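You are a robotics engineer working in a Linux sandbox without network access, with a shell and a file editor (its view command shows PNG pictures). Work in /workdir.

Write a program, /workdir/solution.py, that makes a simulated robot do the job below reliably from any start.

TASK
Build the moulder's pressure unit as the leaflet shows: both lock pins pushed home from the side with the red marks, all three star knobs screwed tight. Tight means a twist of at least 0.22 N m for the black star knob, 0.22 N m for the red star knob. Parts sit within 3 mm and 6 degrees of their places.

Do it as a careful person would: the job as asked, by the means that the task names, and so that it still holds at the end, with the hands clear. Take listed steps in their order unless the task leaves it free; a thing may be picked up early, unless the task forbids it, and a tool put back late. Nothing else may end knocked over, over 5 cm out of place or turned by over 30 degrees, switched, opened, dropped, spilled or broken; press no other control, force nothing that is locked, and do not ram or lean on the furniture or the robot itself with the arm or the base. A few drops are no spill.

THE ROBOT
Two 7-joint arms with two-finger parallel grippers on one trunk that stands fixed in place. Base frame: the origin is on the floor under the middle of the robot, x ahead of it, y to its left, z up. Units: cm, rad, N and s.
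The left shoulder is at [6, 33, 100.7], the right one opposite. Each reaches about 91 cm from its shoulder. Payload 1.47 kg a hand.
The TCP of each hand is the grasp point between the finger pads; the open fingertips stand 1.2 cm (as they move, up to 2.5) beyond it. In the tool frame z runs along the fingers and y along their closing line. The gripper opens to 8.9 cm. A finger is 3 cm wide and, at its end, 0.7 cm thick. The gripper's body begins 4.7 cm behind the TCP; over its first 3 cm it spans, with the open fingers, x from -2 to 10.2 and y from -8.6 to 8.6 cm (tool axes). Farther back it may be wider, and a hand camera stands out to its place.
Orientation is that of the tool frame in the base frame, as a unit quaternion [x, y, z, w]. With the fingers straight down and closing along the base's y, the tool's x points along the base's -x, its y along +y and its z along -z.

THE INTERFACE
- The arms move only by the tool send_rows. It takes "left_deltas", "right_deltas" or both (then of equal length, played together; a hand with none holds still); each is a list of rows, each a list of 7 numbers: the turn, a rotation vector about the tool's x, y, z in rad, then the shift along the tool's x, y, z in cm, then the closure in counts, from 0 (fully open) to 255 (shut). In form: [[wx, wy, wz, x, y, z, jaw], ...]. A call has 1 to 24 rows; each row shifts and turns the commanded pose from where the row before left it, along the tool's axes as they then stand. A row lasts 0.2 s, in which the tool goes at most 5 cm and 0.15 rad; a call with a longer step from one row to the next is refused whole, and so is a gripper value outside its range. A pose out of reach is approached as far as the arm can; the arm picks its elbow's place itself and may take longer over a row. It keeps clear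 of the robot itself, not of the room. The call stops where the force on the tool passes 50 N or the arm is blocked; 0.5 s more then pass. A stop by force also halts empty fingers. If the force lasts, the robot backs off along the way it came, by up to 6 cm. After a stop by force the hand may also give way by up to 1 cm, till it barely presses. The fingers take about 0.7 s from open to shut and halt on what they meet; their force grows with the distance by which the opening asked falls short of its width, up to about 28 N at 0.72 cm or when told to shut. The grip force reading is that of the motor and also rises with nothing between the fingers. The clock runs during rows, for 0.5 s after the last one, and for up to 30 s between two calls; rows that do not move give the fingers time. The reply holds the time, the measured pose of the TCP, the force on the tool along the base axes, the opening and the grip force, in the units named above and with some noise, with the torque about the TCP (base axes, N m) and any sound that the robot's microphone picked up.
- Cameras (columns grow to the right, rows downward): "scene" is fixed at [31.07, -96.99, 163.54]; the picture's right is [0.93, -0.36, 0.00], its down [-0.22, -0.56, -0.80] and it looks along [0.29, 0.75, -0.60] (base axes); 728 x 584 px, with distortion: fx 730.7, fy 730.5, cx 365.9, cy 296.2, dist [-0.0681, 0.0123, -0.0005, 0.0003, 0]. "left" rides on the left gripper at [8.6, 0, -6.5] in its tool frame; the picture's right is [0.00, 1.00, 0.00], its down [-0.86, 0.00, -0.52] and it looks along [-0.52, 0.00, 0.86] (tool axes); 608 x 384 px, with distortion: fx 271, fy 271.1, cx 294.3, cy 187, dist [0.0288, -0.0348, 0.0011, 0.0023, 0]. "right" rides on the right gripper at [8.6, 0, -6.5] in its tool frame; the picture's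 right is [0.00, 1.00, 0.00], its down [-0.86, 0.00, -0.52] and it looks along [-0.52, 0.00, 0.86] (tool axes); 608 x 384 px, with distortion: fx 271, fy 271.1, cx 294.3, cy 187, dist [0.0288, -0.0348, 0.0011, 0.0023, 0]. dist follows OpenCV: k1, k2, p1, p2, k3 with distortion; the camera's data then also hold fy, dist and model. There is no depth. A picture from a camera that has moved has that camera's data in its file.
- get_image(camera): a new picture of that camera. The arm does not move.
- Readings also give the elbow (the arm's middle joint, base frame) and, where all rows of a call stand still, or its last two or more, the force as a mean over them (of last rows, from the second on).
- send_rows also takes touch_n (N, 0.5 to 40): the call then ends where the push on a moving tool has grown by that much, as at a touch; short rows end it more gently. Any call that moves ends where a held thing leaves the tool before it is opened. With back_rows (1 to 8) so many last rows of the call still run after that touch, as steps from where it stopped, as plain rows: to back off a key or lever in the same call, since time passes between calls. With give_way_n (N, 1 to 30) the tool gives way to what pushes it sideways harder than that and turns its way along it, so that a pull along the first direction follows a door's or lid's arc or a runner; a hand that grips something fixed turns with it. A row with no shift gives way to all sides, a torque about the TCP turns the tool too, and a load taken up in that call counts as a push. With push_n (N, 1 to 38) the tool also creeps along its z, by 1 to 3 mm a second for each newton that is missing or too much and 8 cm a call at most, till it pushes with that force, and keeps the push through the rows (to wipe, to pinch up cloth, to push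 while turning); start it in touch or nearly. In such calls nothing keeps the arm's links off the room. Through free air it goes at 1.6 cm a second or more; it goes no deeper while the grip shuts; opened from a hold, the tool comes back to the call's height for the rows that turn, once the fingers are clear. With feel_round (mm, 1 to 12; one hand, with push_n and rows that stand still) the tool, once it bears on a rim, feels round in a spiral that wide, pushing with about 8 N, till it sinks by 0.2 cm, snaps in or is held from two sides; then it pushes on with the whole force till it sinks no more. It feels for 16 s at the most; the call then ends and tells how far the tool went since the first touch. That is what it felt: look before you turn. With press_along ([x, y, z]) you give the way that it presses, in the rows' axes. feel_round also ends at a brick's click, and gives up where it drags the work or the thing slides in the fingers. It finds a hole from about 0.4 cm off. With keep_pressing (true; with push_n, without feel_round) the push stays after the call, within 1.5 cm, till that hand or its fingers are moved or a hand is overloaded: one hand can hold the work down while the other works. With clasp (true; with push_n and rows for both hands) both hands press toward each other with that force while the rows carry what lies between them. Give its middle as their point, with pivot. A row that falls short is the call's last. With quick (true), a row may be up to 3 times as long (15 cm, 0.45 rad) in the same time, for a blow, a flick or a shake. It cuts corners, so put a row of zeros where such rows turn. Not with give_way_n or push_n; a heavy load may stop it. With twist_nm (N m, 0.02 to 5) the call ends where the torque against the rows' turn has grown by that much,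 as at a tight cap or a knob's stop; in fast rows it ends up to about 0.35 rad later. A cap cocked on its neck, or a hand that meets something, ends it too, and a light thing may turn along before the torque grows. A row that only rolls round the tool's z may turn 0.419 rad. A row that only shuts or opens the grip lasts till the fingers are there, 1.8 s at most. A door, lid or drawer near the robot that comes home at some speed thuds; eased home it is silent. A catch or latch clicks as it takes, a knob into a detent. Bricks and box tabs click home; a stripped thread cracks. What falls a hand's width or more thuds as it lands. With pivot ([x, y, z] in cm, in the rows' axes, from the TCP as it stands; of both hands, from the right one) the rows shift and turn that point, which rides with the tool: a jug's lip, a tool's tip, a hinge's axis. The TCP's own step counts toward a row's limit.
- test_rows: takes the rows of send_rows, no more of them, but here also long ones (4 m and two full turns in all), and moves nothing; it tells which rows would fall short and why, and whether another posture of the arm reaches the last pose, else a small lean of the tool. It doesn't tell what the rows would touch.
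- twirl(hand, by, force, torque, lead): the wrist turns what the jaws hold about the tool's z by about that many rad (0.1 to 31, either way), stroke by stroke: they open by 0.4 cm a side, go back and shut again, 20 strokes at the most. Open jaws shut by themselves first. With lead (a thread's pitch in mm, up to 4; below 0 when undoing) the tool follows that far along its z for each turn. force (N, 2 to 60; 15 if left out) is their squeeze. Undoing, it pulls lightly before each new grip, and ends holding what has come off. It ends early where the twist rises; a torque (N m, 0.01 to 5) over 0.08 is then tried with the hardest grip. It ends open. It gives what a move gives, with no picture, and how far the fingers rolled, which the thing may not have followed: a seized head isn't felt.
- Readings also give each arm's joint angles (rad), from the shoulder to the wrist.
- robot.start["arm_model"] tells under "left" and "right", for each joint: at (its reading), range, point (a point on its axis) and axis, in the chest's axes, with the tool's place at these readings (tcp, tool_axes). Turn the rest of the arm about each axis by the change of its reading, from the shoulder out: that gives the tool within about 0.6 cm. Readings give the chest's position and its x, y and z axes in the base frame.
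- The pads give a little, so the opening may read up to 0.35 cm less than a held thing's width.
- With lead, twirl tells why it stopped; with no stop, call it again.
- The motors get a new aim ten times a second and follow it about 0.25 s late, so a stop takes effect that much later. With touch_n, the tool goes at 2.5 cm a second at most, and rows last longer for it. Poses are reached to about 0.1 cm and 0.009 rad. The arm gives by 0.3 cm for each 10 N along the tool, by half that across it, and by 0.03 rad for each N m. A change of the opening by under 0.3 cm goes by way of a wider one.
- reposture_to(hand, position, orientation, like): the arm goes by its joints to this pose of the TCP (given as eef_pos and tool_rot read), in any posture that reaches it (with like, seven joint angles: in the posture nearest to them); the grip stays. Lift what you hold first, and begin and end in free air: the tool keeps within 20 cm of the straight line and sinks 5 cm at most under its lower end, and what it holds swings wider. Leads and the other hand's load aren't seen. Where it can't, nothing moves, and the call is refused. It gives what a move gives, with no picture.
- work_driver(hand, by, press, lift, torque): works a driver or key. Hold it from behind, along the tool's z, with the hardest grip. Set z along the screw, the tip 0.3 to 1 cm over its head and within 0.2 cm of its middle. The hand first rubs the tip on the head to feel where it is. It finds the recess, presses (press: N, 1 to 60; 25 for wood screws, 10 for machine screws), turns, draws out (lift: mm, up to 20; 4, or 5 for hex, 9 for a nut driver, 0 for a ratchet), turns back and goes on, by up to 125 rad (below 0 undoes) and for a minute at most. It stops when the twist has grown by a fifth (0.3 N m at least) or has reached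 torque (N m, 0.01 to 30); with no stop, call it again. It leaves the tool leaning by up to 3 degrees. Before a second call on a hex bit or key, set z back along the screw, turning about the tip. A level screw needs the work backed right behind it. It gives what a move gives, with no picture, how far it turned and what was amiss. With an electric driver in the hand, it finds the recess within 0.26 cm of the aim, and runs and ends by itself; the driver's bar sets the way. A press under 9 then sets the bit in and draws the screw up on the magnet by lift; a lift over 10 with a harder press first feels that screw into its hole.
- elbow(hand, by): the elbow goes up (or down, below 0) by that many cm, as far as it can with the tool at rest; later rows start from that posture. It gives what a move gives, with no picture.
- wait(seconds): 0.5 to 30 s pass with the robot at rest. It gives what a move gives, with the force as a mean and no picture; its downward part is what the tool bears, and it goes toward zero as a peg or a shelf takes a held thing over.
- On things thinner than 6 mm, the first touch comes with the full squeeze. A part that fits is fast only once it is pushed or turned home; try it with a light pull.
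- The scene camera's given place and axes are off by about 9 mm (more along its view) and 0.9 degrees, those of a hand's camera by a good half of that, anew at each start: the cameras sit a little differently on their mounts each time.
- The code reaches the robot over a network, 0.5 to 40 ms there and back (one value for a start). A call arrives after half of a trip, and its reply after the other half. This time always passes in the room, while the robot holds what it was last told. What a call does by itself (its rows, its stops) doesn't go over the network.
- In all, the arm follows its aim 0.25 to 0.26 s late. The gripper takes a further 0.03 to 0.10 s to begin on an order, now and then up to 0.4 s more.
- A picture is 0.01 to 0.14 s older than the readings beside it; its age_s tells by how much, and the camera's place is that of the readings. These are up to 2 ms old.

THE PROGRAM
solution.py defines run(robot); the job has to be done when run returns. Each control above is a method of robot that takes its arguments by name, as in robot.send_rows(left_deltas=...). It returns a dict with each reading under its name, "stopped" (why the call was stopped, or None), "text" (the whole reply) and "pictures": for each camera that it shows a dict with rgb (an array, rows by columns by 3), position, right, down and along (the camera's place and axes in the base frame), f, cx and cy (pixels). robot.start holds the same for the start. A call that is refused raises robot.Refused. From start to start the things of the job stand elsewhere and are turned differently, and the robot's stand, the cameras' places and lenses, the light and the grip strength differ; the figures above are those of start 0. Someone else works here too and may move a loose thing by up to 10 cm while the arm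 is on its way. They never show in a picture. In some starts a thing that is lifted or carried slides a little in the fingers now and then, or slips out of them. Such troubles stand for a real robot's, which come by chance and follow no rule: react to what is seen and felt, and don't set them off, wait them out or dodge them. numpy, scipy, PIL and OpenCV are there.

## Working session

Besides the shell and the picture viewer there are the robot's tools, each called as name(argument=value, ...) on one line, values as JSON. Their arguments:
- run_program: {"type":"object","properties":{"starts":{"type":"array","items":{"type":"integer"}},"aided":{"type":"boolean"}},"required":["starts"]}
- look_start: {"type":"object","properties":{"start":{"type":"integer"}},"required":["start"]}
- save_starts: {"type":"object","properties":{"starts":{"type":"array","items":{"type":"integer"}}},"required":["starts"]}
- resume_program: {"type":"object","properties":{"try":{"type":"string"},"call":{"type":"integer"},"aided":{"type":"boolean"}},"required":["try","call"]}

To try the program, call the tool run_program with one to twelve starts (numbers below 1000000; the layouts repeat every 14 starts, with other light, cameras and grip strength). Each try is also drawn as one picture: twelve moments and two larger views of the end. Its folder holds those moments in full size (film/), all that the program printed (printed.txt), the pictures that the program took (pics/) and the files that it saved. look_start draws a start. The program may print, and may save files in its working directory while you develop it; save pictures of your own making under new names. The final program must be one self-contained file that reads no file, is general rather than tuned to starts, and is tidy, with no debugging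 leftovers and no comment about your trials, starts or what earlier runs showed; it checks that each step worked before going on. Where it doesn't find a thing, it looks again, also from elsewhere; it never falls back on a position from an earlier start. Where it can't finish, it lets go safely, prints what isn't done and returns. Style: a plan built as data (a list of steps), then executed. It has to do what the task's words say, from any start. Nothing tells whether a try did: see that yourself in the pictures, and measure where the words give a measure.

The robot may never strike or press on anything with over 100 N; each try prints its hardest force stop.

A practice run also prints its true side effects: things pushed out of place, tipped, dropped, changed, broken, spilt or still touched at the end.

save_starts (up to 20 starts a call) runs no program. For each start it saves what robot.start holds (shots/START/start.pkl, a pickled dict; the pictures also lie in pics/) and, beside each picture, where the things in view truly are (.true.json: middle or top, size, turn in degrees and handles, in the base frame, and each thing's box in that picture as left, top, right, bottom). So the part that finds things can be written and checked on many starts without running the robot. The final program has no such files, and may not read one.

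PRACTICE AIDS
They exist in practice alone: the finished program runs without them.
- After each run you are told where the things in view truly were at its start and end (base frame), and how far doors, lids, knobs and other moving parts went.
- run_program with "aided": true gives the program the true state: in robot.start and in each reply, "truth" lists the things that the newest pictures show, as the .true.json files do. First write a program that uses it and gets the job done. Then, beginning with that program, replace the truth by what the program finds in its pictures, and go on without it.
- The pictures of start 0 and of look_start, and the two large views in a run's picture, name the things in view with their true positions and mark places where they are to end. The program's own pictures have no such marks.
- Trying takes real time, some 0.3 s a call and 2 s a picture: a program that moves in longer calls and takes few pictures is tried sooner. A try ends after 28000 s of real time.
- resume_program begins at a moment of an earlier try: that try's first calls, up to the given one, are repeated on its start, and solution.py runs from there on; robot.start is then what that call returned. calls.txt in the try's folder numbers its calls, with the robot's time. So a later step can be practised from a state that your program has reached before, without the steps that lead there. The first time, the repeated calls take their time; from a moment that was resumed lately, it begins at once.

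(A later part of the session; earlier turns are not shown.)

```bash
cd /workdir; cat src/f_scene*
```

```text
# ---------------------------------------------------------------- the things on the table

WORKSPACE = np.array([[48.0, 100.0], [-52.0, 72.0]])
TABLE_ROUND_BOARD = np.array([[-19.6, 28.0], [-55.0, 55.0]])
LIKELY, CREDIBLE, SURE = 0.3, 0.45, 0.62

# How far a part may be from its seat: turns (degrees) about and shifts (cm) along its own axes.
PLAY = {BED: ([0, 0, 0.3], [0.1, 0.1, 0.05]), PLATE: ([0, 0, 0.4], [0.06, 0.15, 0.02]), BAR: ([0, 0, 0.2], [0.05, 0.05, 0.02]),
        UPRIGHT: ([0.2, 0.2, 0.5], [0.03, 0.03, 0]), PIN: ([0, 0, 0], [0.02, 0.02, 0.15]), GUIDE: ([0, 0, 0.2], [0.03, 0.03, 0])}


def ranks(merit, traits):
    """The rank by merit of each item among those with the same rounded traits."""
    groups = np.unique(np.rint(traits) + 0.0, axis=0, return_inverse=True)[1].ravel()
    order = np.lexsort((-merit, groups))
    return (np.arange(len(order)) - np.searchsorted(groups[order], groups[order]))[np.argsort(order)]


class Hunt:
    """A random search for the poses of a thing that best suit some views: lying in its usual ways, or (for a share
    of the tries) tumbled anyhow onto what is under it."""
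    CELL = 0.4

    def __init__(self, scene, kind, sights, area, tumbled=0.6):
        self.kind, self.sights, self.tumbled, self.area = kind, sights, tumbled, area
        self.random, self.hull = np.random.default_rng(0), spread_out(kind.skin, 60)
        grid = np.stack(np.meshgrid(*[np.arange(*limits, self.CELL) for limits in area], indexing="ij"), -1)
        spots = grid.reshape(-1, 2)
        layers = [[body for body in scene.bodies if body.pose_in()[2, 3] < top] for top in (BOARD_TOP + SHOULDER, np.inf)]
        self.grounds = np.array([scene.ground(spots, filter(None, [scene.board, *bodies])).reshape(grid.shape[:2]) for bodies in layers])
        self.grounds = ndimage.minimum_filter(self.grounds, (1, 2, 2))
        self.core = kind.shape.centres[0]
        seeds = np.column_stack([np.tile(spots, (4, 1)), np.tile(self.grounds.ravel(), 2)])
        seeds[:, 2] += np.repeat([0.2, 1.0], len(seeds) // 2) * self.random.uniform(0.3, 1 + 0.6 * min(kind.shape.radius, 5), len(seeds))
        odds = sights.mean(seeds, lambda view: view.likeness(kind.colour)) ** 3 * (scene.behind_board(seeds) < 3)
        self.seeds = seeds[odds > 0.03]
        self.odds = odds[odds > 0.03] * (0.02 + sights.mean(self.seeds, sights.clutter) * (kind.shape.halves[0, :2].min() < 2))

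    def clearance(self, poses):
        """How high each pose is above the nearer of the two grounds: without the bar's storey, and with it."""
        points = apply_each(poses, self.hull)
        cells = np.clip(np.rint((points[..., :2] - self.area[:, 0]) / self.CELL).astype(int), 0, np.array(self.grounds.shape[1:]) - 1)
        low, high = (points[..., 2] - self.grounds[:, cells[..., 0], cells[..., 1]]).min(2)
        return np.where(np.abs(high) < np.abs(low), high, low)

    def sown(self, count):
        """Random poses on the ground at spots of the right colour, and which of them may tumble."""
        free = self.random.random(count) < self.tumbled
        lays = np.array([rest[0][:3, :3] for rest in self.kind.rests])[self.random.integers(len(self.kind.rests), size=count)]
        leans = self.random.normal(size=(count, 3)) * (free * self.random.choice([0.1, 0.4, 1.5], count))[:, None]
        poses = np.tile(np.eye(4), (count, 1, 1))
        poses[:, :3, :3] = rotation(np.outer(self.random.uniform(0, 2 * np.pi, count), Z)) @ rotation(leans) @ lays
        poses[:, :3, 3] = self.random.choice(self.seeds, count, p=self.odds / self.odds.sum()) - poses[:, :3, :3] @ self.core
        poses[:, 2, 3] -= self.clearance(poses)
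        return poses, free

    def varied(self, poses, free, size):
        """The poses, each shifted and turned a little at random, and a few turned end for end."""
        steps = size * self.random.normal(size=(len(poses), 6)) * (self.random.random((len(poses), 6)) < 0.6)
        steps[~free] *= [0, 0, 1, 1, 1, 0]
        middles, poses = poses[:, :3] @ np.r_[self.core, 1], poses.copy()
        poses[:, :3, :3] = rotation(1.3 * steps[:, :3] / self.kind.shape.radius) @ poses[:, :3, :3]
        poses[free & (self.random.random(len(poses)) < 0.1), :3, 1:3] *= -1
        poses[:, :3, 3] = middles + steps[:, 3:] - poses[:, :3, :3] @ self.core
        clearance = self.clearance(poses)
        poses[:, 2, 3] += np.where(free, clearance.clip(-0.15, 0.4), 0) - clearance
        return poses

    def leads(self):
        """Spot by spot, the best poses found."""
        if not len(self.seeds):
            return
        poses, free = map(np.concatenate, zip(*[self.sown(5000) for _ in range(8)]))
        merit = self.sights.colours(self.kind, poses, 8, 4)
        keep = np.argsort(-merit / (1 + ranks(merit, poses[:, :2, 3] / 3) / 500))[:8000]
        poses, free = poses[keep], free[keep]
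        for blur, count, size in ((4, 300, 0.5), (4, 150, 0.4), (3, 100, 0.3), (2, 60, 0.2), (1.5, 40, 0.12), (1, 40, 0)):
            poses = self.kind.righted(poses)
            merit = self.sights.colours(self.kind, poses) * (0.1 + self.sights.edges(self.kind, poses, blur)) * np.where(free, 0.92, 1)
            spots = poses[:, :3] @ np.r_[self.core, 1]
            merit *= ((spots[:, :2] > self.area[:, 0]) & (spots[:, :2] < self.area[:, 1])).all(1)
            keep = np.flatnonzero(ranks(merit, np.column_stack([spots / 1.5, 1.4 * poses[:, :3, 2], free])) == 0)
            keep = keep[np.argsort(-merit[keep] / (1 + 6 * ranks(merit[keep], spots[keep, :2] / 8) / count))[:count]]
            poses, free, merit = poses[keep], free[keep], merit[keep]
            if size:
                brood = np.tile(np.arange(len(poses)), 3000 // count)
                poses, free = np.vstack([poses, self.varied(poses[brood], free[brood], size)]), np.r_[free, free[brood]]
        while len(poses):
            here = np.linalg.norm((poses - poses[0])[:, :2] @ np.r_[self.core, 1], axis=1) < 1 + 0.5 * self.kind.shape.radius
            good = here & (merit >= 0.7 * merit[0])
            yield [*poses[good & ~free][:2], *poses[good & free][:4]]
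            poses, free, merit = poses[~here], free[~here], merit[~here]


class Scene:
    """Where everything is believed to be."""

    def __init__(self):
        self.board = None
        self.bodies = []

    def one(self, kind):
        return self.board if kind is BOARD else next(body for body in self.bodies if body.kind is kind)

    def loose(self, kind):
        return [body for body in self.bodies if body.kind is kind and body.parent is None]

    @contextlib.contextmanager
    def without(self, part):
        bodies, self.bodies = self.bodies, [body for body in self.bodies if body is not part]
        try:
            yield
        finally:
            self.bodies = bodies

    def locate(self, seat):
        """The pose in which a part is let go at a seat, and the way into it, in the room."""
        host = self.one(seat.host).pose_in()
        return host @ seat.let_go, host[:3, :3] @ seat.way

    def distance(self, points, skip=None):
        """How far points are from the table and what is on it; exact up to a few centimetres."""
        x, y, z = flat = np.ascontiguousarray(points.reshape(-1, 3).T, np.float32)
        nearest = z - TABLE_TOP
        for body in filter(None, [self.board, *self.bodies]):
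            if body is not skip and not isinstance(body.parent, Arm):
                shape, T = body.kind.shape, body.pose_in()
                middle, reach = apply(T, shape.middle).tolist(), (np.abs(T[:3, :3]) @ (shape.high - shape.middle) + 5).tolist()
                near = np.flatnonzero((np.abs(x - middle[0]) < reach[0]) & (np.abs(y - middle[1]) < reach[1]) & (z < middle[2] + reach[2]))
                if len(near):
                    nearest[near] = np.minimum(nearest[near], shape.distance((T[:3, :3].T @ (flat[:, near] - T[:3, 3:])).T))
        return nearest.reshape(points.shape[:-1])

    def behind_board(self, points):
        """How deep points are in the space where the leaflet leans."""
        x, y, z = np.moveaxis(points if self.board is None else apply(inverse(self.board.local), points), -1, 0)
        return np.zeros_like(x) if self.board is None else np.maximum(0, np.minimum(y - 17.5 - 0.47 * (z + 1), 28 - np.abs(x)))

    def ground(self, spots, bodies=()):
        """The height of the table, the board or the bodies at each spot (x, y)."""
        points = np.column_stack([spots, np.full(len(spots), TABLE_TOP)])
        if self.board is None:
            return np.full(len(spots), BOARD_TOP)
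        on_board = (np.abs(apply(inverse(self.board.local), points)[:, :2]) < BOARD.shape.high[:2]).all(1)
        heights = np.where(on_board, BOARD_TOP, TABLE_TOP)
        for body in bodies:
            T, shape = body.pose_in(), body.kind.shape
            eye = T[:3, 3] + 1000 * Z
            near, back = passing(shape, T, eye, unit(points - eye)), inverse(T)
            if len(near):
                entry = shape.entry(apply(back, eye), apply(back, points[near])).min(0)
                heights[near] = np.maximum(heights[near], eye[2] + entry * (TABLE_TOP - eye[2]))
        return heights

    def lies_flat(self, kind, T):
        """Whether a thing at a pose lies on something in one of its usual ways."""
        usual = np.array([rest[0] for rest in kind.rests] + list(kind.holders))
        lean = np.abs(np.arcsin(usual[:, 2, :3].clip(-1, 1)) - np.arcsin(T[2, :3].clip(-1, 1)))[:, 2 * kind.round:]
        return lean.max(1).min() < 0.03 and abs(self.distance(apply(T, kind.skin)).min()) < 0.18

    def is_on_bed(self, part):
        return (np.abs(apply(inverse(self.one(BED).local) @ part.local, part.kind.skin)) < BED.shape.high)[:, :2].all(1).any()

    def is_borne(self, kind, T):
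        """Whether the weight of a thing at a pose is over the points at which it touches other things."""
        points = apply(T, kind.skin)
        distances = self.distance(points)
        touching = points[distances < 0.4, :2].astype(np.float32)
        return abs(distances.min()) < 0.4 and cv2.pointPolygonTest(cv2.convexHull(touching), points.mean(0)[:2].tolist(), True) > -0.6

    def best_of(self, kind, starts, sights):
        """The body that fits the views best from any of these poses, and its rating. The rating is low if its edges
        belong to known things, or its colour goes on round it."""
        closest = closest_views(sights.views, apply(starts[0], kind.shape.middle))

        def fitted(start, flat, count=2, jump=5 + int(kind.shape.radius), reaches=(3,)):
            body, (lean, rise) = Body(kind, start), (0.5, 0.06) if flat else (5, 0.5)
            slack = body.slack([lean, lean, 6], [0.4, 0.4, rise], pose(apply(start, kind.shape.middle)))
            fit(closest[:count], [body], {body: slack}, self.bodies, (jump,), reaches)
            support, shown = edge_support(closest[:count], [body], self.bodies)
            odds = (1 if flat else 0.92) * (1 if self.is_borne(kind, body.local) else 0.7) * shown / (shown + 6)
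            return odds * support * np.sqrt(sights.colours(kind, body.local[None])[0]), body.local, flat

        rivals = [fitted(T @ turn(Z, spin), self.lies_flat(kind, T)) for T in starts for spin in kind.spins]
        _, T, flat = max(rivals, key=FIRST)
        rivals += [fitted(T @ pose(slide), flat) for slide in kind.slides]
        finalists = sorted(rivals, key=FIRST)[-3:]
        rating, T, _ = max((fitted(T, flat, 4, 4, (3, 2, 1.5, 1.5)) for _, T, flat in finalists), key=FIRST)
        return Body(kind, T), rating * min(1, 0.2 + 5 * sights.edges(kind, T[None], 1)[0]) * np.clip(1.2 - 1.3 * sights.spill(kind, T), 0, 1)

    def search(self, kind, views, expected=(), favour=0.15, near=None, rounds=3):
        """The likeliest thing of a kind in the views (and near a point), other than the known bodies; and its rating.
        The expected poses are tried first, and with some favour."""
        table = self.board.local[:2, 3:] + TABLE_ROUND_BOARD
        area = table if near is None else np.clip(near[:2, None] + np.array([-14, 14]), table[:, :1], table[:, 1:])
        sights, best = Sights(views, [self.board, *self.bodies]), (None, 0.0)

        def leads():
            for T in expected:
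                yield [T], favour, [body for body in self.bodies if body.kind is kind]
            hunt = Hunt(self, kind, sights, area)
            for _ in range(rounds):
                for starts in itertools.islice(hunt.leads(), 6):
                    yield starts, 0.0, self.bodies

        for starts, bonus, others in leads():
            body, rating = self.best_of(kind, starts, sights)
            if rating + bonus > best[1] and not any(overlap(body, other) for other in others):
                best = body, rating + bonus
                if rating > SURE:
                    break
        return best

    def keep_up(self, views):
        """Follow the loose things that the views show; someone may have moved them."""
        for body in [body for body in self.bodies if body.parent is None]:
            riders = [other for other in self.bodies if other.rides_on(body)]
            fit(views, riders, {body: body.slack([0, 0, 0.5], [0.1, 0.1, 0.01])}, self.bodies, reaches=(3, 2))
            support, shown = edge_support(views, riders, self.bodies)
            if body.kind is not BED and shown > 30 and support < 0.25:
                with self.without(body):
                    found, rating = self.search(body.kind, views, near=body.local[:3, 3], rounds=1)
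                body.local = found.local if rating > CREDIBLE else body.local

    def find_board(self, views):
        spots = np.stack(np.meshgrid(*[np.arange(*limits, 0.5) for limits in WORKSPACE], [BOARD_TOP]), -1)[:, :, 0]
        blue = Sights(views, ()).mean(spots.reshape(-1, 3), lambda view: view.likeness("blue"))
        blue = ndimage.binary_opening(blue.reshape(spots.shape[:2]) > 0.5, iterations=2)
        if blue.sum() < 2000:
            raise Trouble("the board is not in sight")
        centre, size, yaw = cv2.minAreaRect(spots[blue][:, :2].astype(np.float32))
        yaw = (yaw + 90 * (size[0] < size[1])) % 180 - 180
        self.board = Body(BOARD, shift(*centre, BOARD_TOP) @ turn(Z, yaw))
        fit(views, [self.board], {self.board: self.board.slack([0, 0, 2], [1, 1, 0])}, self.bodies, (12,), (5, 3, 2, 2))

    def find_pad(self, views):
        """Roughly where the bed's pad is."""
        starts = next(Hunt(self, PAD, Sights(views, ()), WORKSPACE, tumbled=0).leads(), None)
        if starts is None:
            raise Trouble("the bed is not in sight")
        return Body(PAD, starts[0])

    def calibrate(self, views, pad):
        """Find how the cameras sit on the hands, and the bed, from views of the bed."""
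        views = [view for view in views if np.linalg.norm(view.camera[:3, 3] - pad.local[:3, 3]) < 42]

        def mounts():
            return {view.arm.camera: view.arm.camera.slack([0.7] * 3, [0.6] * 3) for view in views}

        fit(views, [pad], {**mounts(), pad: pad.slack([0, 0, 3], [1, 1, 0])}, reaches=(20, 14, 8, 5, 3))
        beds = pad.local @ PAD.alike
        bed = Body(BED, beds[Sights(views, ()).colours(BED, beds).argmax()])
        fit(views, [bed], {**mounts(), bed: bed.slack([0, 0, 3], [1, 1, 0.02])}, reaches=(3, 2, 1.5, 1.5, 1.5))
        if min(edge_support([view for view in views if view.arm.camera is camera], [bed], ())[0] for camera in mounts()) < 0.45:
            raise Trouble("the views of the bed do not agree")
        return bed

    def add_parts(self, views):
        for kind in PARTS:
            for number in range(kind.count):
                body, rating = self.search(kind, views, [self.board.local @ T for T in kind.holders[number:number + 1]])
                if rating > CREDIBLE:
                    self.bodies.append(body)

    def unit(self):
        return [body for body in self.bodies if body.rides_on(self.one(BED))]

    def track_unit(self, view, cm=0.3, degrees=1.0):
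        """Fit the bed and the parts on it to a view; returns how well the view bears them out."""
        bed, members = self.one(BED), self.unit()
        fit([view], members, {bed: bed.slack([0, 0, degrees], [cm, cm, 0.02])}, self.bodies, (int(20 * cm), 4), (2,))
        slacks = {body: body.slack(*PLAY[body.kind], body.pose_in()) for body in members if body.kind in PLAY}
        fit([view], members, slacks, self.bodies, reaches=(2, 1.5, 1.5))
        return edge_support([view], members, self.bodies)[0]

    def find_unit(self, views):
        """Find the bed, with the parts on it, round where it was."""
        bed, steps = self.one(BED), np.arange(-12, 12.1, 0.6)
        top, before = next((body for body in self.unit() if body.kind is PLATE), Body(PAD, FLAT)), bed.local
        poses = np.array([shift(x, y) for x, y in itertools.product(steps, steps)])[:, None] @ before
        poses = (poses @ np.array([turn(Z, yaw) for yaw in range(-24, 25, 4)])).reshape(-1, 4, 4)
        sights = Sights(views, [body for body in self.bodies if not body.rides_on(bed)])
        bed.local = poses[sights.colours(top.kind, poses @ top.local).argmax()]
        for view in views:
            self.track_unit(view, 0.8, 3.0)
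        if edge_support(views, self.unit(), self.bodies)[0] < 0.45:
            bed.local = before
            raise Trouble("the unit is nowhere to be seen")

    def showing(self, part, eye):
        """The share of a part that other things leave to be seen from a point."""
        points = apply(part.pose_in(), part.kind.skin)
        hidden = np.zeros(len(points), bool)
        for body in self.bodies:
            if body is not part:
                back = inverse(body.pose_in())
                hidden |= body.kind.shape.hides(apply(back, eye), apply(back, points))
        return 1 - hidden.mean()

    def track(self, view, part, about, trials, sights=None):
        """Fit a part to a view, from each of some (start, degrees, cm, handicap) with that slack about a frame;
        returns how well the view bears out the best of them."""
        found = []
        for (start, degrees, cm, handicap), spin in itertools.product(trials, part.kind.spins):
            part.local = start @ turn(Z, spin)
            slack = joined(part.slack(degrees, cm, about), part.slack([0, 0, 8 * part.kind.round], [0, 0, 0], part.pose_in()))
            fit([view], [part], {part: slack}, self.bodies, (int(3 + 30 * max(cm)), 4), (3, 2, 1.5, 1.5))
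            support = edge_support([view], [part], self.bodies)[0]
            if sights:
                support *= min(1, 0.3 + sights.colours(part.kind, part.pose_in()[None], least=1)[0])
            found.append((support - handicap, support, part.local))
        _, support, part.local = max(found, key=FIRST)
        return support

    def track_held(self, view, part, doubtful=False):
        """Fit a part in the hand, where it was or where it may have slid or swung. A picture tells little of its
        distance."""
        sight = apply(part.pose_in(view), part.kind.shape.middle) - view.camera[:3, 3]
        pinch = shift(z=tip_reach(view.arm.opening) - 0.6)
        about, before = frame(apply(view.tool @ pinch, (0, 0, 0)), sight, view.tool[:3, 1]), part.local
        down = -view.tool[2, :3] * [1, 0, 1]
        trials = [(before, [0.7, 0.7, 0.7], [0.12, 0.06, 0.05], 0), (before, [4, 7, 4], [0.6, 0.1, 0.15], 0.08)]
        slid = [moved(before, slide * down) for slide in np.arange(0.3, 3.1, 0.3)]
        trials += [(start, [1, 2, 1], [0.15, 0.06, 0.1], 0.1) for start in slid if is_pinched(part.kind, start, view.arm.opening)]
        support = self.track(view, part, about, trials)
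        if doubtful or support < 0.45:
            along = before[:3, np.argmax(part.kind.shape.high)]
            slides = [0.8 * down, *np.outer(np.arange(-2, 3) * part.kind.shape.radius / 4, along)]
            starts = [moved(pinch @ turn(Y, swing) @ inverse(pinch) @ before, slide) for swing in range(-60, 61, 15) for slide in slides]
            trials = [(start, [3, 7, 3], [0.6, 0.1, 0.4], 0.12) for start in starts]
            support = self.track(view, part, about, [(part.local, [0.3] * 3, [0.03] * 3, 0), *trials])
        return support

    def track_placed(self, view, part, seat):
        """Fit a part that has been let go: where it should be, nearby, or anywhere on the way into its seat."""
        trials = [(part.local, [1, 1, 1], [0.1, 0.1, 0.1], 0), (part.local, [5, 5, 3], [0.5, 0.5, 0.5], 0.08)]
        trials += [(part.kind.nearest_like(seat.drawn_out(out), part.local), [3, 3, 2], [0.2, 0.2, 0.2], 0.1)
                   for out in np.arange(0, seat.depth, 0.5)]
        sights = Sights([view], [body for body in self.bodies if body is not part])
        return self.track(view, part, pose(apply(part.pose_in(), part.kind.shape.middle)), trials, sights)


def is_pinched(kind, T, opening):
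    """Whether a thing at a pose in the tool's frame touches both pads."""
    x, y, z = apply(T, kind.skin).T
    y = y[(np.abs(x) < 1.7) & (z < tip_reach(opening) + 0.2)]
    return len(y) > 0 and np.ptp(y) > opening - 0.5


def overlap(a, b):
    """Whether two bodies are deep in each other."""
    return b.kind.shape.distance(apply(inverse(b.pose_in()) @ a.pose_in(), np.vstack([a.kind.skin, a.kind.shape.centres]))).min() < -0.23


def closest_views(views, point):
    """The views, with those that show a point first and the closest foremost."""
    def hidden(view):
        return not (view.project(point[None], 10)[2][0] and view.meet(point[None], ())[0] > 1)

    return sorted(views, key=lambda view: (hidden(view), np.linalg.norm(view.camera[:3, 3] - point)))
```

```bash
cd /workdir; cat src/e_vision*
```

```text
# ---------------------------------------------------------------- seeing

CAMERA = frame((8.6, 0, -6.46), (-0.516, 0, 0.8565), (-1, 0, 0))

# Bounds of log(red / green), log(blue / green) and log(brightness), with the board scaled to BOARD_RGB.
BOARD_RGB = np.array([73.0, 100.0, 135.0])
COLOURS = {
    "blue": [(-0.36, -0.23), (0.24, 0.34), (4.0, 5.0)],
    "beige": [(-0.01, 0.06), (-0.11, -0.06), (5.0, 5.4)],
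    "grey": [(-0.08, 0.0), (0.01, 0.08), (4.4, 4.95)],
    "white": [(-0.05, 0.03), (-0.03, 0.03), (5.2, 6.0)],
    "silver": [(-0.13, -0.01), (0.03, 0.16), (4.75, 5.5)],
    "slate": [(-0.2, 0.03), (-0.03, 0.2), (3.9, 5.5)],
    "steel": [(-0.08, 0.06), (-0.08, 0.07), (4.2, 6.0)],
    "black": [(-0.12, 0.08), (-0.06, 0.14), (2.0, 4.45)],
    "green": [(-1.5, -0.35), (-0.8, -0.15), (3.0, 5.2)],
    "red": [(0.5, 2.0), (-0.25, 0.2), (3.4, 5.1)],
    "orange": [(0.38, 0.7), (-1.6, -0.42), (3.9, 5.1)],
    "brass": [(-0.15, 0.38), (-2.0, -0.47), (3.0, 5.4)],
}


class Body:
    """A thing with a pose, in the room or on the body or hand that carries it."""

    def __init__(self, kind, local, parent=None):
        self.kind, self.local, self.parent = kind, local, parent

    def pose_in(self, view=None):
        return self.local if self.parent is None else self.parent.pose_in(view) @ self.local

    def rides_on(self, other):
        return self is other or isinstance(self.parent, Body) and self.parent.rides_on(other)

    def attach(self, parent):
        place = self.pose_in()
        self.parent, self.local = parent, place if parent is None else inverse(parent.pose_in()) @ place

    def slack(self, degrees, cm, about=None):
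        """How far the pose may be off: turns about and shifts along the axes of a frame (else the room's)."""
        place = self.pose_in()
        T = inverse(place) @ (pose(place[:3, 3]) if about is None else about)
        R = T[:3, :3]
        return np.block([[R, np.zeros((3, 3))], [skew(T[:3, 3]) @ R, R]]) * np.r_[np.radians(degrees), cm]


def joined(*slacks):
    return np.linalg.cholesky(sum(slack @ slack.T for slack in slacks) + 1e-12 * np.eye(6))


def passing(shape, T, eye, ways):
    """The rays from eye that come near a shape at pose T."""
    offset = apply(T, shape.middle) - eye
    return np.flatnonzero(offset @ offset - (ways @ offset) ** 2 < (shape.radius + 0.2) ** 2)


class View:
    """A picture from a hand's camera, with the lens's distortion taken out."""

    def __init__(self, picture, arm):
        self.arm = arm
        axes = Rotation.from_matrix(np.column_stack([picture["right"], picture["down"], picture["along"]])).as_matrix()
        self.tool = pose(arm.tool[:3, 3], axes @ CAMERA[:3, :3].T)
        self.focal = np.array([picture["f"], picture.get("fy", picture["f"])])
        self.centre = np.array([picture["cx"], picture["cy"]])
        self.size = np.array(picture["rgb"].shape[1::-1])
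        matrix = np.vstack([np.column_stack([np.diag(self.focal), self.centre]), Z])
        maps = cv2.initUndistortRectifyMap(matrix, np.array(picture.get("dist", np.zeros(5)), float), None, matrix,
                                           tuple(map(int, self.size)), cv2.CV_32FC1)
        smooth = cv2.GaussianBlur(picture["rgb"].astype(np.float32), (0, 0), 0.6)
        self.image = np.maximum(cv2.remap(smooth, *maps, cv2.INTER_LANCZOS4, borderMode=cv2.BORDER_REPLICATE), 0)
        self.images = [self.image]
        self.fingers = finger_shape(arm.opening)
        self.maps = {}
        coarse = self.image[::4, ::4].reshape(-1, 3)
        bluish = coarse[(coarse[:, 2] > 1.3 * coarse[:, 0]) & (coarse[:, 2] > 1.12 * coarse[:, 1]) & (coarse[:, 2] > 60)]
        if len(bluish) > 0.08 * len(coarse):
            arm.board_colours.append(np.median(bluish, axis=0))

    @property
    def camera(self):
        return self.arm.camera.pose_in(self)

    def against(self, other):
        """This view with only those edges that the other shows at the same pixels: the edges of what is in the hand."""
        view = copy.copy(self)
        view.images = [self.image, other.image]
        return view

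    def project(self, points, border=0):
        """Pixels and depths of points (n, 3) in the room, and which of them lie in the picture."""
        back = inverse(self.camera)
        seen = back[:3, :3] @ points.T + back[:3, 3:]
        column, row = pixels = seen[:2] / np.maximum(seen[2], 0.1) * self.focal[:, None] + self.centre[:, None]
        inside = (np.minimum(column, row) >= border) & (column <= self.size[0] - 1 - border) & (row <= self.size[1] - 1 - border)
        return pixels.T, seen[2], inside & (seen[2] > 2)

    def likeness(self, colour):
        """For each pixel, from 0 to 1: how well it has the colour."""
        if not self.maps:
            gain = BOARD_RGB / np.median(self.arm.board_colours or [BOARD_RGB], axis=0)
            red, green, blue = cv2.split(np.log(self.image * gain.astype(np.float32) + 8))
            self.maps[None] = red - green, blue - green, (red + green + blue) / 3
        if colour not in self.maps:
            self.maps[colour] = np.exp(-sum(((np.clip(value, *bounds) - value) / soft) ** 2 for value, bounds, soft
                                            in zip(self.maps[None], COLOURS[colour], (0.04, 0.04, 0.15)))).astype(np.float16)
        return self.maps[colour]

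    def meet(self, targets, bodies, own=None):
        """Where the ray to each target (1) first meets the fingers or the bodies, or infinity."""
        eye = self.camera[:3, 3]
        first, ways = np.full(len(targets), np.inf), unit(targets - eye)
        things = [(self.fingers, self.tool, 0.1)] + [(b.kind.shape, b.pose_in(self), -0.03 if b is own else 0.06) for b in bodies]
        for shape, T, grow in things:
            near = passing(shape, T, eye, ways)
            if len(near):
                back = inverse(T)
                first[near] = np.minimum(first[near], shape.entry(apply(back, eye), apply(back, targets[near]), grow).min(0))
        return first

    def depths(self, bodies):
        """For every fourth pixel: the depth of the fingers or the bodies."""
        grid = np.stack(np.meshgrid(*[np.arange(1.5, n + 1.5, 4) for n in self.size]), -1)
        flat = (grid.reshape(-1, 2) - self.centre) / self.focal
        return self.meet(apply(self.camera, np.column_stack([flat, np.ones(len(flat))])), bodies).reshape(grid.shape[:2])

    def edges(self, body, bodies):
        """The body's edges that show: points in the room, pixels, normals in the picture, trust, and the
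        change of each edge's place (pixels along its normal) with a shift of its point."""
        T, camera = body.pose_in(self), self.camera
        points, ways, trust = body.kind.shape.edges_from(apply(inverse(T), camera[:3, 3]))
        points, ways = apply(T, points), ways @ T[:3, :3].T
        pixels, depth, keep = self.project(points, 5)
        keep[keep] = self.meet(points[keep], {body, *bodies}, body) > 1
        pixels, depth = pixels[keep], depth[keep]
        flow = (camera[:3, :2] * self.focal - camera[:3, 2:3] * (pixels - self.centre)[:, None]) / depth[:, None, None]
        normals = unit(np.einsum("ni,nij->nj", ways[keep], flow))[:, ::-1] * [-1, 1]
        return points[keep], pixels, normals, trust[keep], np.einsum("nij,nj->ni", flow, normals)

    def stray_edges(self, bodies):
        """For each pixel: its edge's strength times the cosine and sine of twice its normal's angle; weakened where
        the bodies have an edge."""
        dx, dy = (cv2.Sobel(self.image, cv2.CV_32F, *order, scale=1 / 8) for order in ((1, 0), (0, 1)))
        field = np.dstack([(dx * dx - dy * dy).sum(2), 2 * (dx * dy).sum(2)])
        size, weight = np.sqrt(np.linalg.norm(field, axis=2)), np.ones(field.shape[:2], np.float32)
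        for body in bodies:
            _, pixels, normals, _, _ = self.edges(body, bodies)
            strokes = pixels[:, None] + 6 * body.kind.shape.spacing * normals[:, None, ::-1] * [[1, -1], [-1, 1]]
            cv2.polylines(weight, np.rint(strokes).astype(np.int32), False, 0.1, 4)
        return field * (weight / (size * (size + 12) + 1e-6))[..., None]

    def contrast(self, pixels, normals, reach):
        """The strength of edges across each normal, every half pixel out to reach on both sides."""
        steps = np.arange(-reach - 1, reach + 1.1, 0.5)
        line = pixels[:, None] + steps[:, None] * normals[:, None]
        along = (normals[:, ::-1] * [1, -1])[:, None]
        colours = np.array([[cv2.remap(image, (line + k * along).astype(np.float32), None, cv2.INTER_CUBIC, borderMode=cv2.BORDER_REPLICATE)
                             for k in (-1, 0, 1)] for image in self.images]).mean(1)
        return np.linalg.norm(colours[:, :, 2:] - colours[:, :, :-2], axis=-1).min(0)


def nearest_edges(contrast, reach):
    """Offset (pixels) and strength of the likeliest edge in each row of contrast."""
    steps = np.arange(-reach, reach + 0.1, 0.5)
    before, here, after = contrast[:, :-2], contrast[:, 1:-1], contrast[:, 2:]
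    merit = (here >= after) * (here > before) * np.sqrt(here) * np.exp(-(steps / reach) ** 2)
    pick = np.arange(len(merit)), merit.argmax(1)
    offsets = steps[pick[1]] + 0.25 * (before[pick] - after[pick]) / np.minimum(before[pick] - 2 * here[pick] + after[pick], -1e-6)
    found = merit.max(1) > 0
    return np.where(found, offsets, reach), here[pick] * found


def best_jump(J, trust, contrast, reach, state):
    """The step, tried at random, that brings the most edges onto contrast."""
    merit = ndimage.gaussian_filter1d(contrast / (contrast + 20), 1.0, axis=1)
    merit -= merit.mean(1, keepdims=True)
    merit[:, [0, -1]] = 0
    spread = np.linalg.cholesky(np.linalg.inv(np.eye(len(state)) + 8 * J.T @ J / (len(J) * reach ** 2)))
    random, best = np.random.default_rng(0), np.zeros(len(state))
    for size in (1.0, 0.7, 0.4, 0.2):
        trials = best + size * random.normal(size=(300, len(state))) @ spread.T
        trials[0] = best
        columns = np.clip(np.rint(2 * (trials @ J.T + reach) + 1).astype(int), 0, merit.shape[1] - 1)
        best = trials[np.argmax(merit[np.arange(len(J)), columns] @ trust - 0.5 * ((trials + state) ** 2).sum(1))]
    return best


def fit(views, seen, slacks, bodies=(), jumps=(), reaches=(3, 2, 1.5, 1.5)):
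    """Move the bodies (or cameras) in slacks till the edges of the seen bodies lie on those in the views."""
    expected, state = [body.local for body in slacks], np.zeros(6 * len(slacks))
    for stage, reach in enumerate((*jumps, *reaches)):
        rows, trusts, contrasts = [], [], []
        for view, body in itertools.product(views, seen):
            points, pixels, normals, trust, gradient = view.edges(body, bodies)
            if len(points) < 5:
                continue
            J = np.zeros((len(points), len(state)))
            for k, (free, slack) in enumerate(slacks.items()):
                sign = body.rides_on(free) - (free is view.arm.camera)
                if sign:
                    T = free.pose_in(view)
                    local = gradient @ T[:3, :3]
                    J[:, 6 * k:6 * k + 6] = sign * np.hstack([np.cross(apply(inverse(T), points), local), local]) @ slack
            rows.append(J)
            trusts.append(trust)
            contrasts.append(view.contrast(pixels, normals, reach))
        if not rows:
            return
        J, trust, contrast = np.vstack(rows), np.concatenate(trusts), np.vstack(contrasts)
        if stage < len(jumps):
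            state += best_jump(J, trust, contrast, reach, state)
        else:
            offsets, strength = nearest_edges(contrast, reach)
            weights = trust ** 2 * np.clip((strength - 3) / 15, 0, 1) / (1 + (offsets / (0.6 * reach)) ** 2) ** 2
            state += np.linalg.solve(J.T @ (J * weights[:, None]) + np.eye(len(state)), J.T @ (weights * offsets) - state)
        for k, (free, slack) in enumerate(slacks.items()):
            free.local = expected[k] @ nudge(slack @ state[6 * k:6 * k + 6])


def edge_support(views, seen, bodies):
    """The share of the seen bodies' edges that the views confirm, and how many edges they show."""
    confirmed = shown = 0.0
    for view, body in itertools.product(views, seen):
        _, pixels, normals, trust, _ = view.edges(body, bodies)
        if len(trust) >= 5:
            offsets, strength = nearest_edges(view.contrast(pixels, normals, 2), 2)
            confirmed += trust ** 2 @ (np.clip(strength / 12, 0, 1) * np.exp(-offsets ** 2))
            shown += trust @ trust
    return confirmed / max(shown, 8), shown


def spread_out(points, count):
    """So many of the points, each as far as can be from those before it."""
    picked, apart = [], np.linalg.norm(points - points.mean(0), axis=1)
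    for _ in range(count):
        picked.append(points[apart.argmax()])
        distance = np.linalg.norm(points - picked[-1], axis=1)
        apart = distance if len(picked) == 1 else np.minimum(apart, distance)
    return np.array(picked)


class Template:
    """What a shape shows from each of many sides: points inside it with their colours, and points on its edges."""

    def __init__(self, shape):
        random, count = np.random.default_rng(0), np.arange(120)
        heights = 1 - (count + 0.5) / 60
        self.sides = np.array([np.sqrt(1 - z ** 2) * heading(137.5 * k) + z * Z for k, z in zip(count, heights)])
        self.colours = list(dict.fromkeys(filter(None, shape.colours)))
        paints = np.array([self.colours.index(colour) if colour else -1 for colour in shape.colours])
        solids = random.choice(len(paints), 400, p=unit(np.sqrt(shape.halves.prod(1))) ** 2 / 2 + 0.5 / len(paints))
        cores = shape.centres[solids] + np.maximum(shape.halves[solids] - 0.2, 0.05) * random.uniform(-1, 1, (400, 3))
        cores = cores[shape.distance(cores) < -np.minimum(0.15, 0.5 * shape.halves[solids].min(1))]
        rows = []
        for side in self.sides:
            eye = shape.middle + 30 * side
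            paint = paints[shape.entry(eye, cores).argmin(0)]
            odds = (paint >= 0) / np.sqrt(np.bincount(paint + 1)[paint + 1])
            inner = random.choice(len(cores), 24, p=odds / odds.sum())
            points, ways, trust = shape.edges_from(eye)
            odds = np.cumsum(trust ** 2 * ~shape.hides(eye, points, -0.03))
            rim = np.searchsorted(odds, (np.arange(32) + 0.5) / 32 * odds[-1])
            rows.append((cores[inner], paint[inner], points[rim], points[rim] + 0.2 * ways[rim]))
        self.inner, self.paint, self.rim, self.beside = map(np.array, zip(*rows))


@functools.cache
def template_of(kind):
    return Template(kind.shape)


class Sights:
    """Views, with what the known bodies hide and explain in them."""

    def __init__(self, views, bodies):
        self.views, self.bodies = views, bodies
        self.depths = {view: view.depths(bodies) for view in views}
        self.stray_edges = functools.cache(lambda view: view.stray_edges(bodies))
        self.bare = functools.cache(lambda view: np.isinf(view.depths([body for body in bodies if body.kind is not BOARD])))

    def find(self, view, points):
        """Rows, columns and pixels of points (..., 3) in a view, and which of them show."""
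        pixels, depth, shown = view.project(points.reshape(-1, 3))
        column, row = ((pixels.T + 0.5) * shown).astype(int)
        shown &= depth < np.minimum(self.depths[view][row // 4, column // 4] + 0.1, 45)
        return [values.reshape(points.shape[:-1] + values.shape[1:]) for values in (row, column, pixels, shown)]

    def mean(self, points, picture):
        """For each point: the mean of picture(view) over the views in which it shows."""
        total, count = np.zeros((2, len(points)))
        for view in self.views:
            row, column, _, shown = self.find(view, points)
            total += shown * picture(view)[row, column]
            count += shown
        return total / np.maximum(count, 1)

    def sides(self, kind, poses):
        """For each view: the poses that it has in sight, and from which side it sees each."""
        middles = poses[:, :3] @ np.r_[kind.shape.middle, 1]
        for view in self.views:
            near = np.flatnonzero(view.project(middles, -8 * kind.shape.radius)[2])
            towards = np.einsum("nij,ni->nj", poses[near, :3, :3], view.camera[:3, 3] - middles[near])
            yield view, near, (towards @ template_of(kind).sides.T).argmax(1)

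    def colours(self, kind, poses, most=24, least=12):
        """How well the colours agree with a thing at each of the poses, up to 1; judged by so many of its points."""
        template, (total, count) = template_of(kind), np.zeros((2, len(poses)))
        for view, near, side in self.sides(kind, poses):
            row, column, _, shown = self.find(view, apply_each(poses[near], template.inner[side, :most]))
            likeness = np.array([view.likeness(colour) for colour in template.colours])
            total[near] += (shown * likeness[template.paint[side, :most], row, column]).sum(1)
            count[near] += shown.sum(1)
        return total / np.maximum(count, least)

    def edges(self, kind, poses, blur):
        """How well the edges that nothing known explains, blurred so much, agree with a thing at each of the poses."""
        template, (total, count) = template_of(kind), np.zeros((2, len(poses)))
        for view, near, side in self.sides(kind, poses):
            row, column, pixels, shown = self.find(view, apply_each(poses[near], template.rim[side]))
            beside = view.project(apply_each(poses[near], template.beside[side]).reshape(-1, 3))[0]
            dx, dy = np.moveaxis(beside.reshape(pixels.shape) - pixels, -1, 0)
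            field = np.hypot(1, blur) * cv2.GaussianBlur(self.stray_edges(view), (0, 0), blur)[row, column]
            along = (field[..., 0] * (dy * dy - dx * dx) - field[..., 1] * 2 * dx * dy) / (dx * dx + dy * dy + 0.05)
            total[near] += (shown * along.clip(-0.1, 0.7)).sum(1)
            count[near] += shown.sum(1)
        return np.maximum(total, 0) / (count + 16)

    def spill(self, kind, T):
        """How much of a band round a thing at a pose has its colour, though nothing known is seen there."""
        total = count = 0
        for view in self.views:
            pixels, depth, inside = view.project(apply(T, kind.skin))
            if inside.any() and depth.min() < 45:
                hull = cv2.fillConvexPoly(np.zeros(self.depths[view].shape), cv2.convexHull(np.int32(pixels[inside] / 4)), 1)
                band = ndimage.binary_dilation(hull, iterations=3) & ~ndimage.binary_dilation(hull)
                total += view.likeness(kind.colour)[1::4, 1::4][band & self.bare(view)].sum()
                count += band.sum()
        return total / max(count, 1)

    def clutter(self, view):
        """For each pixel: how many unexplained edges lie round it."""
        return cv2.GaussianBlur(np.linalg.norm(cv2.GaussianBlur(self.stray_edges(view), (0, 0), 1.5), axis=2), (0, 0), 7)
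```

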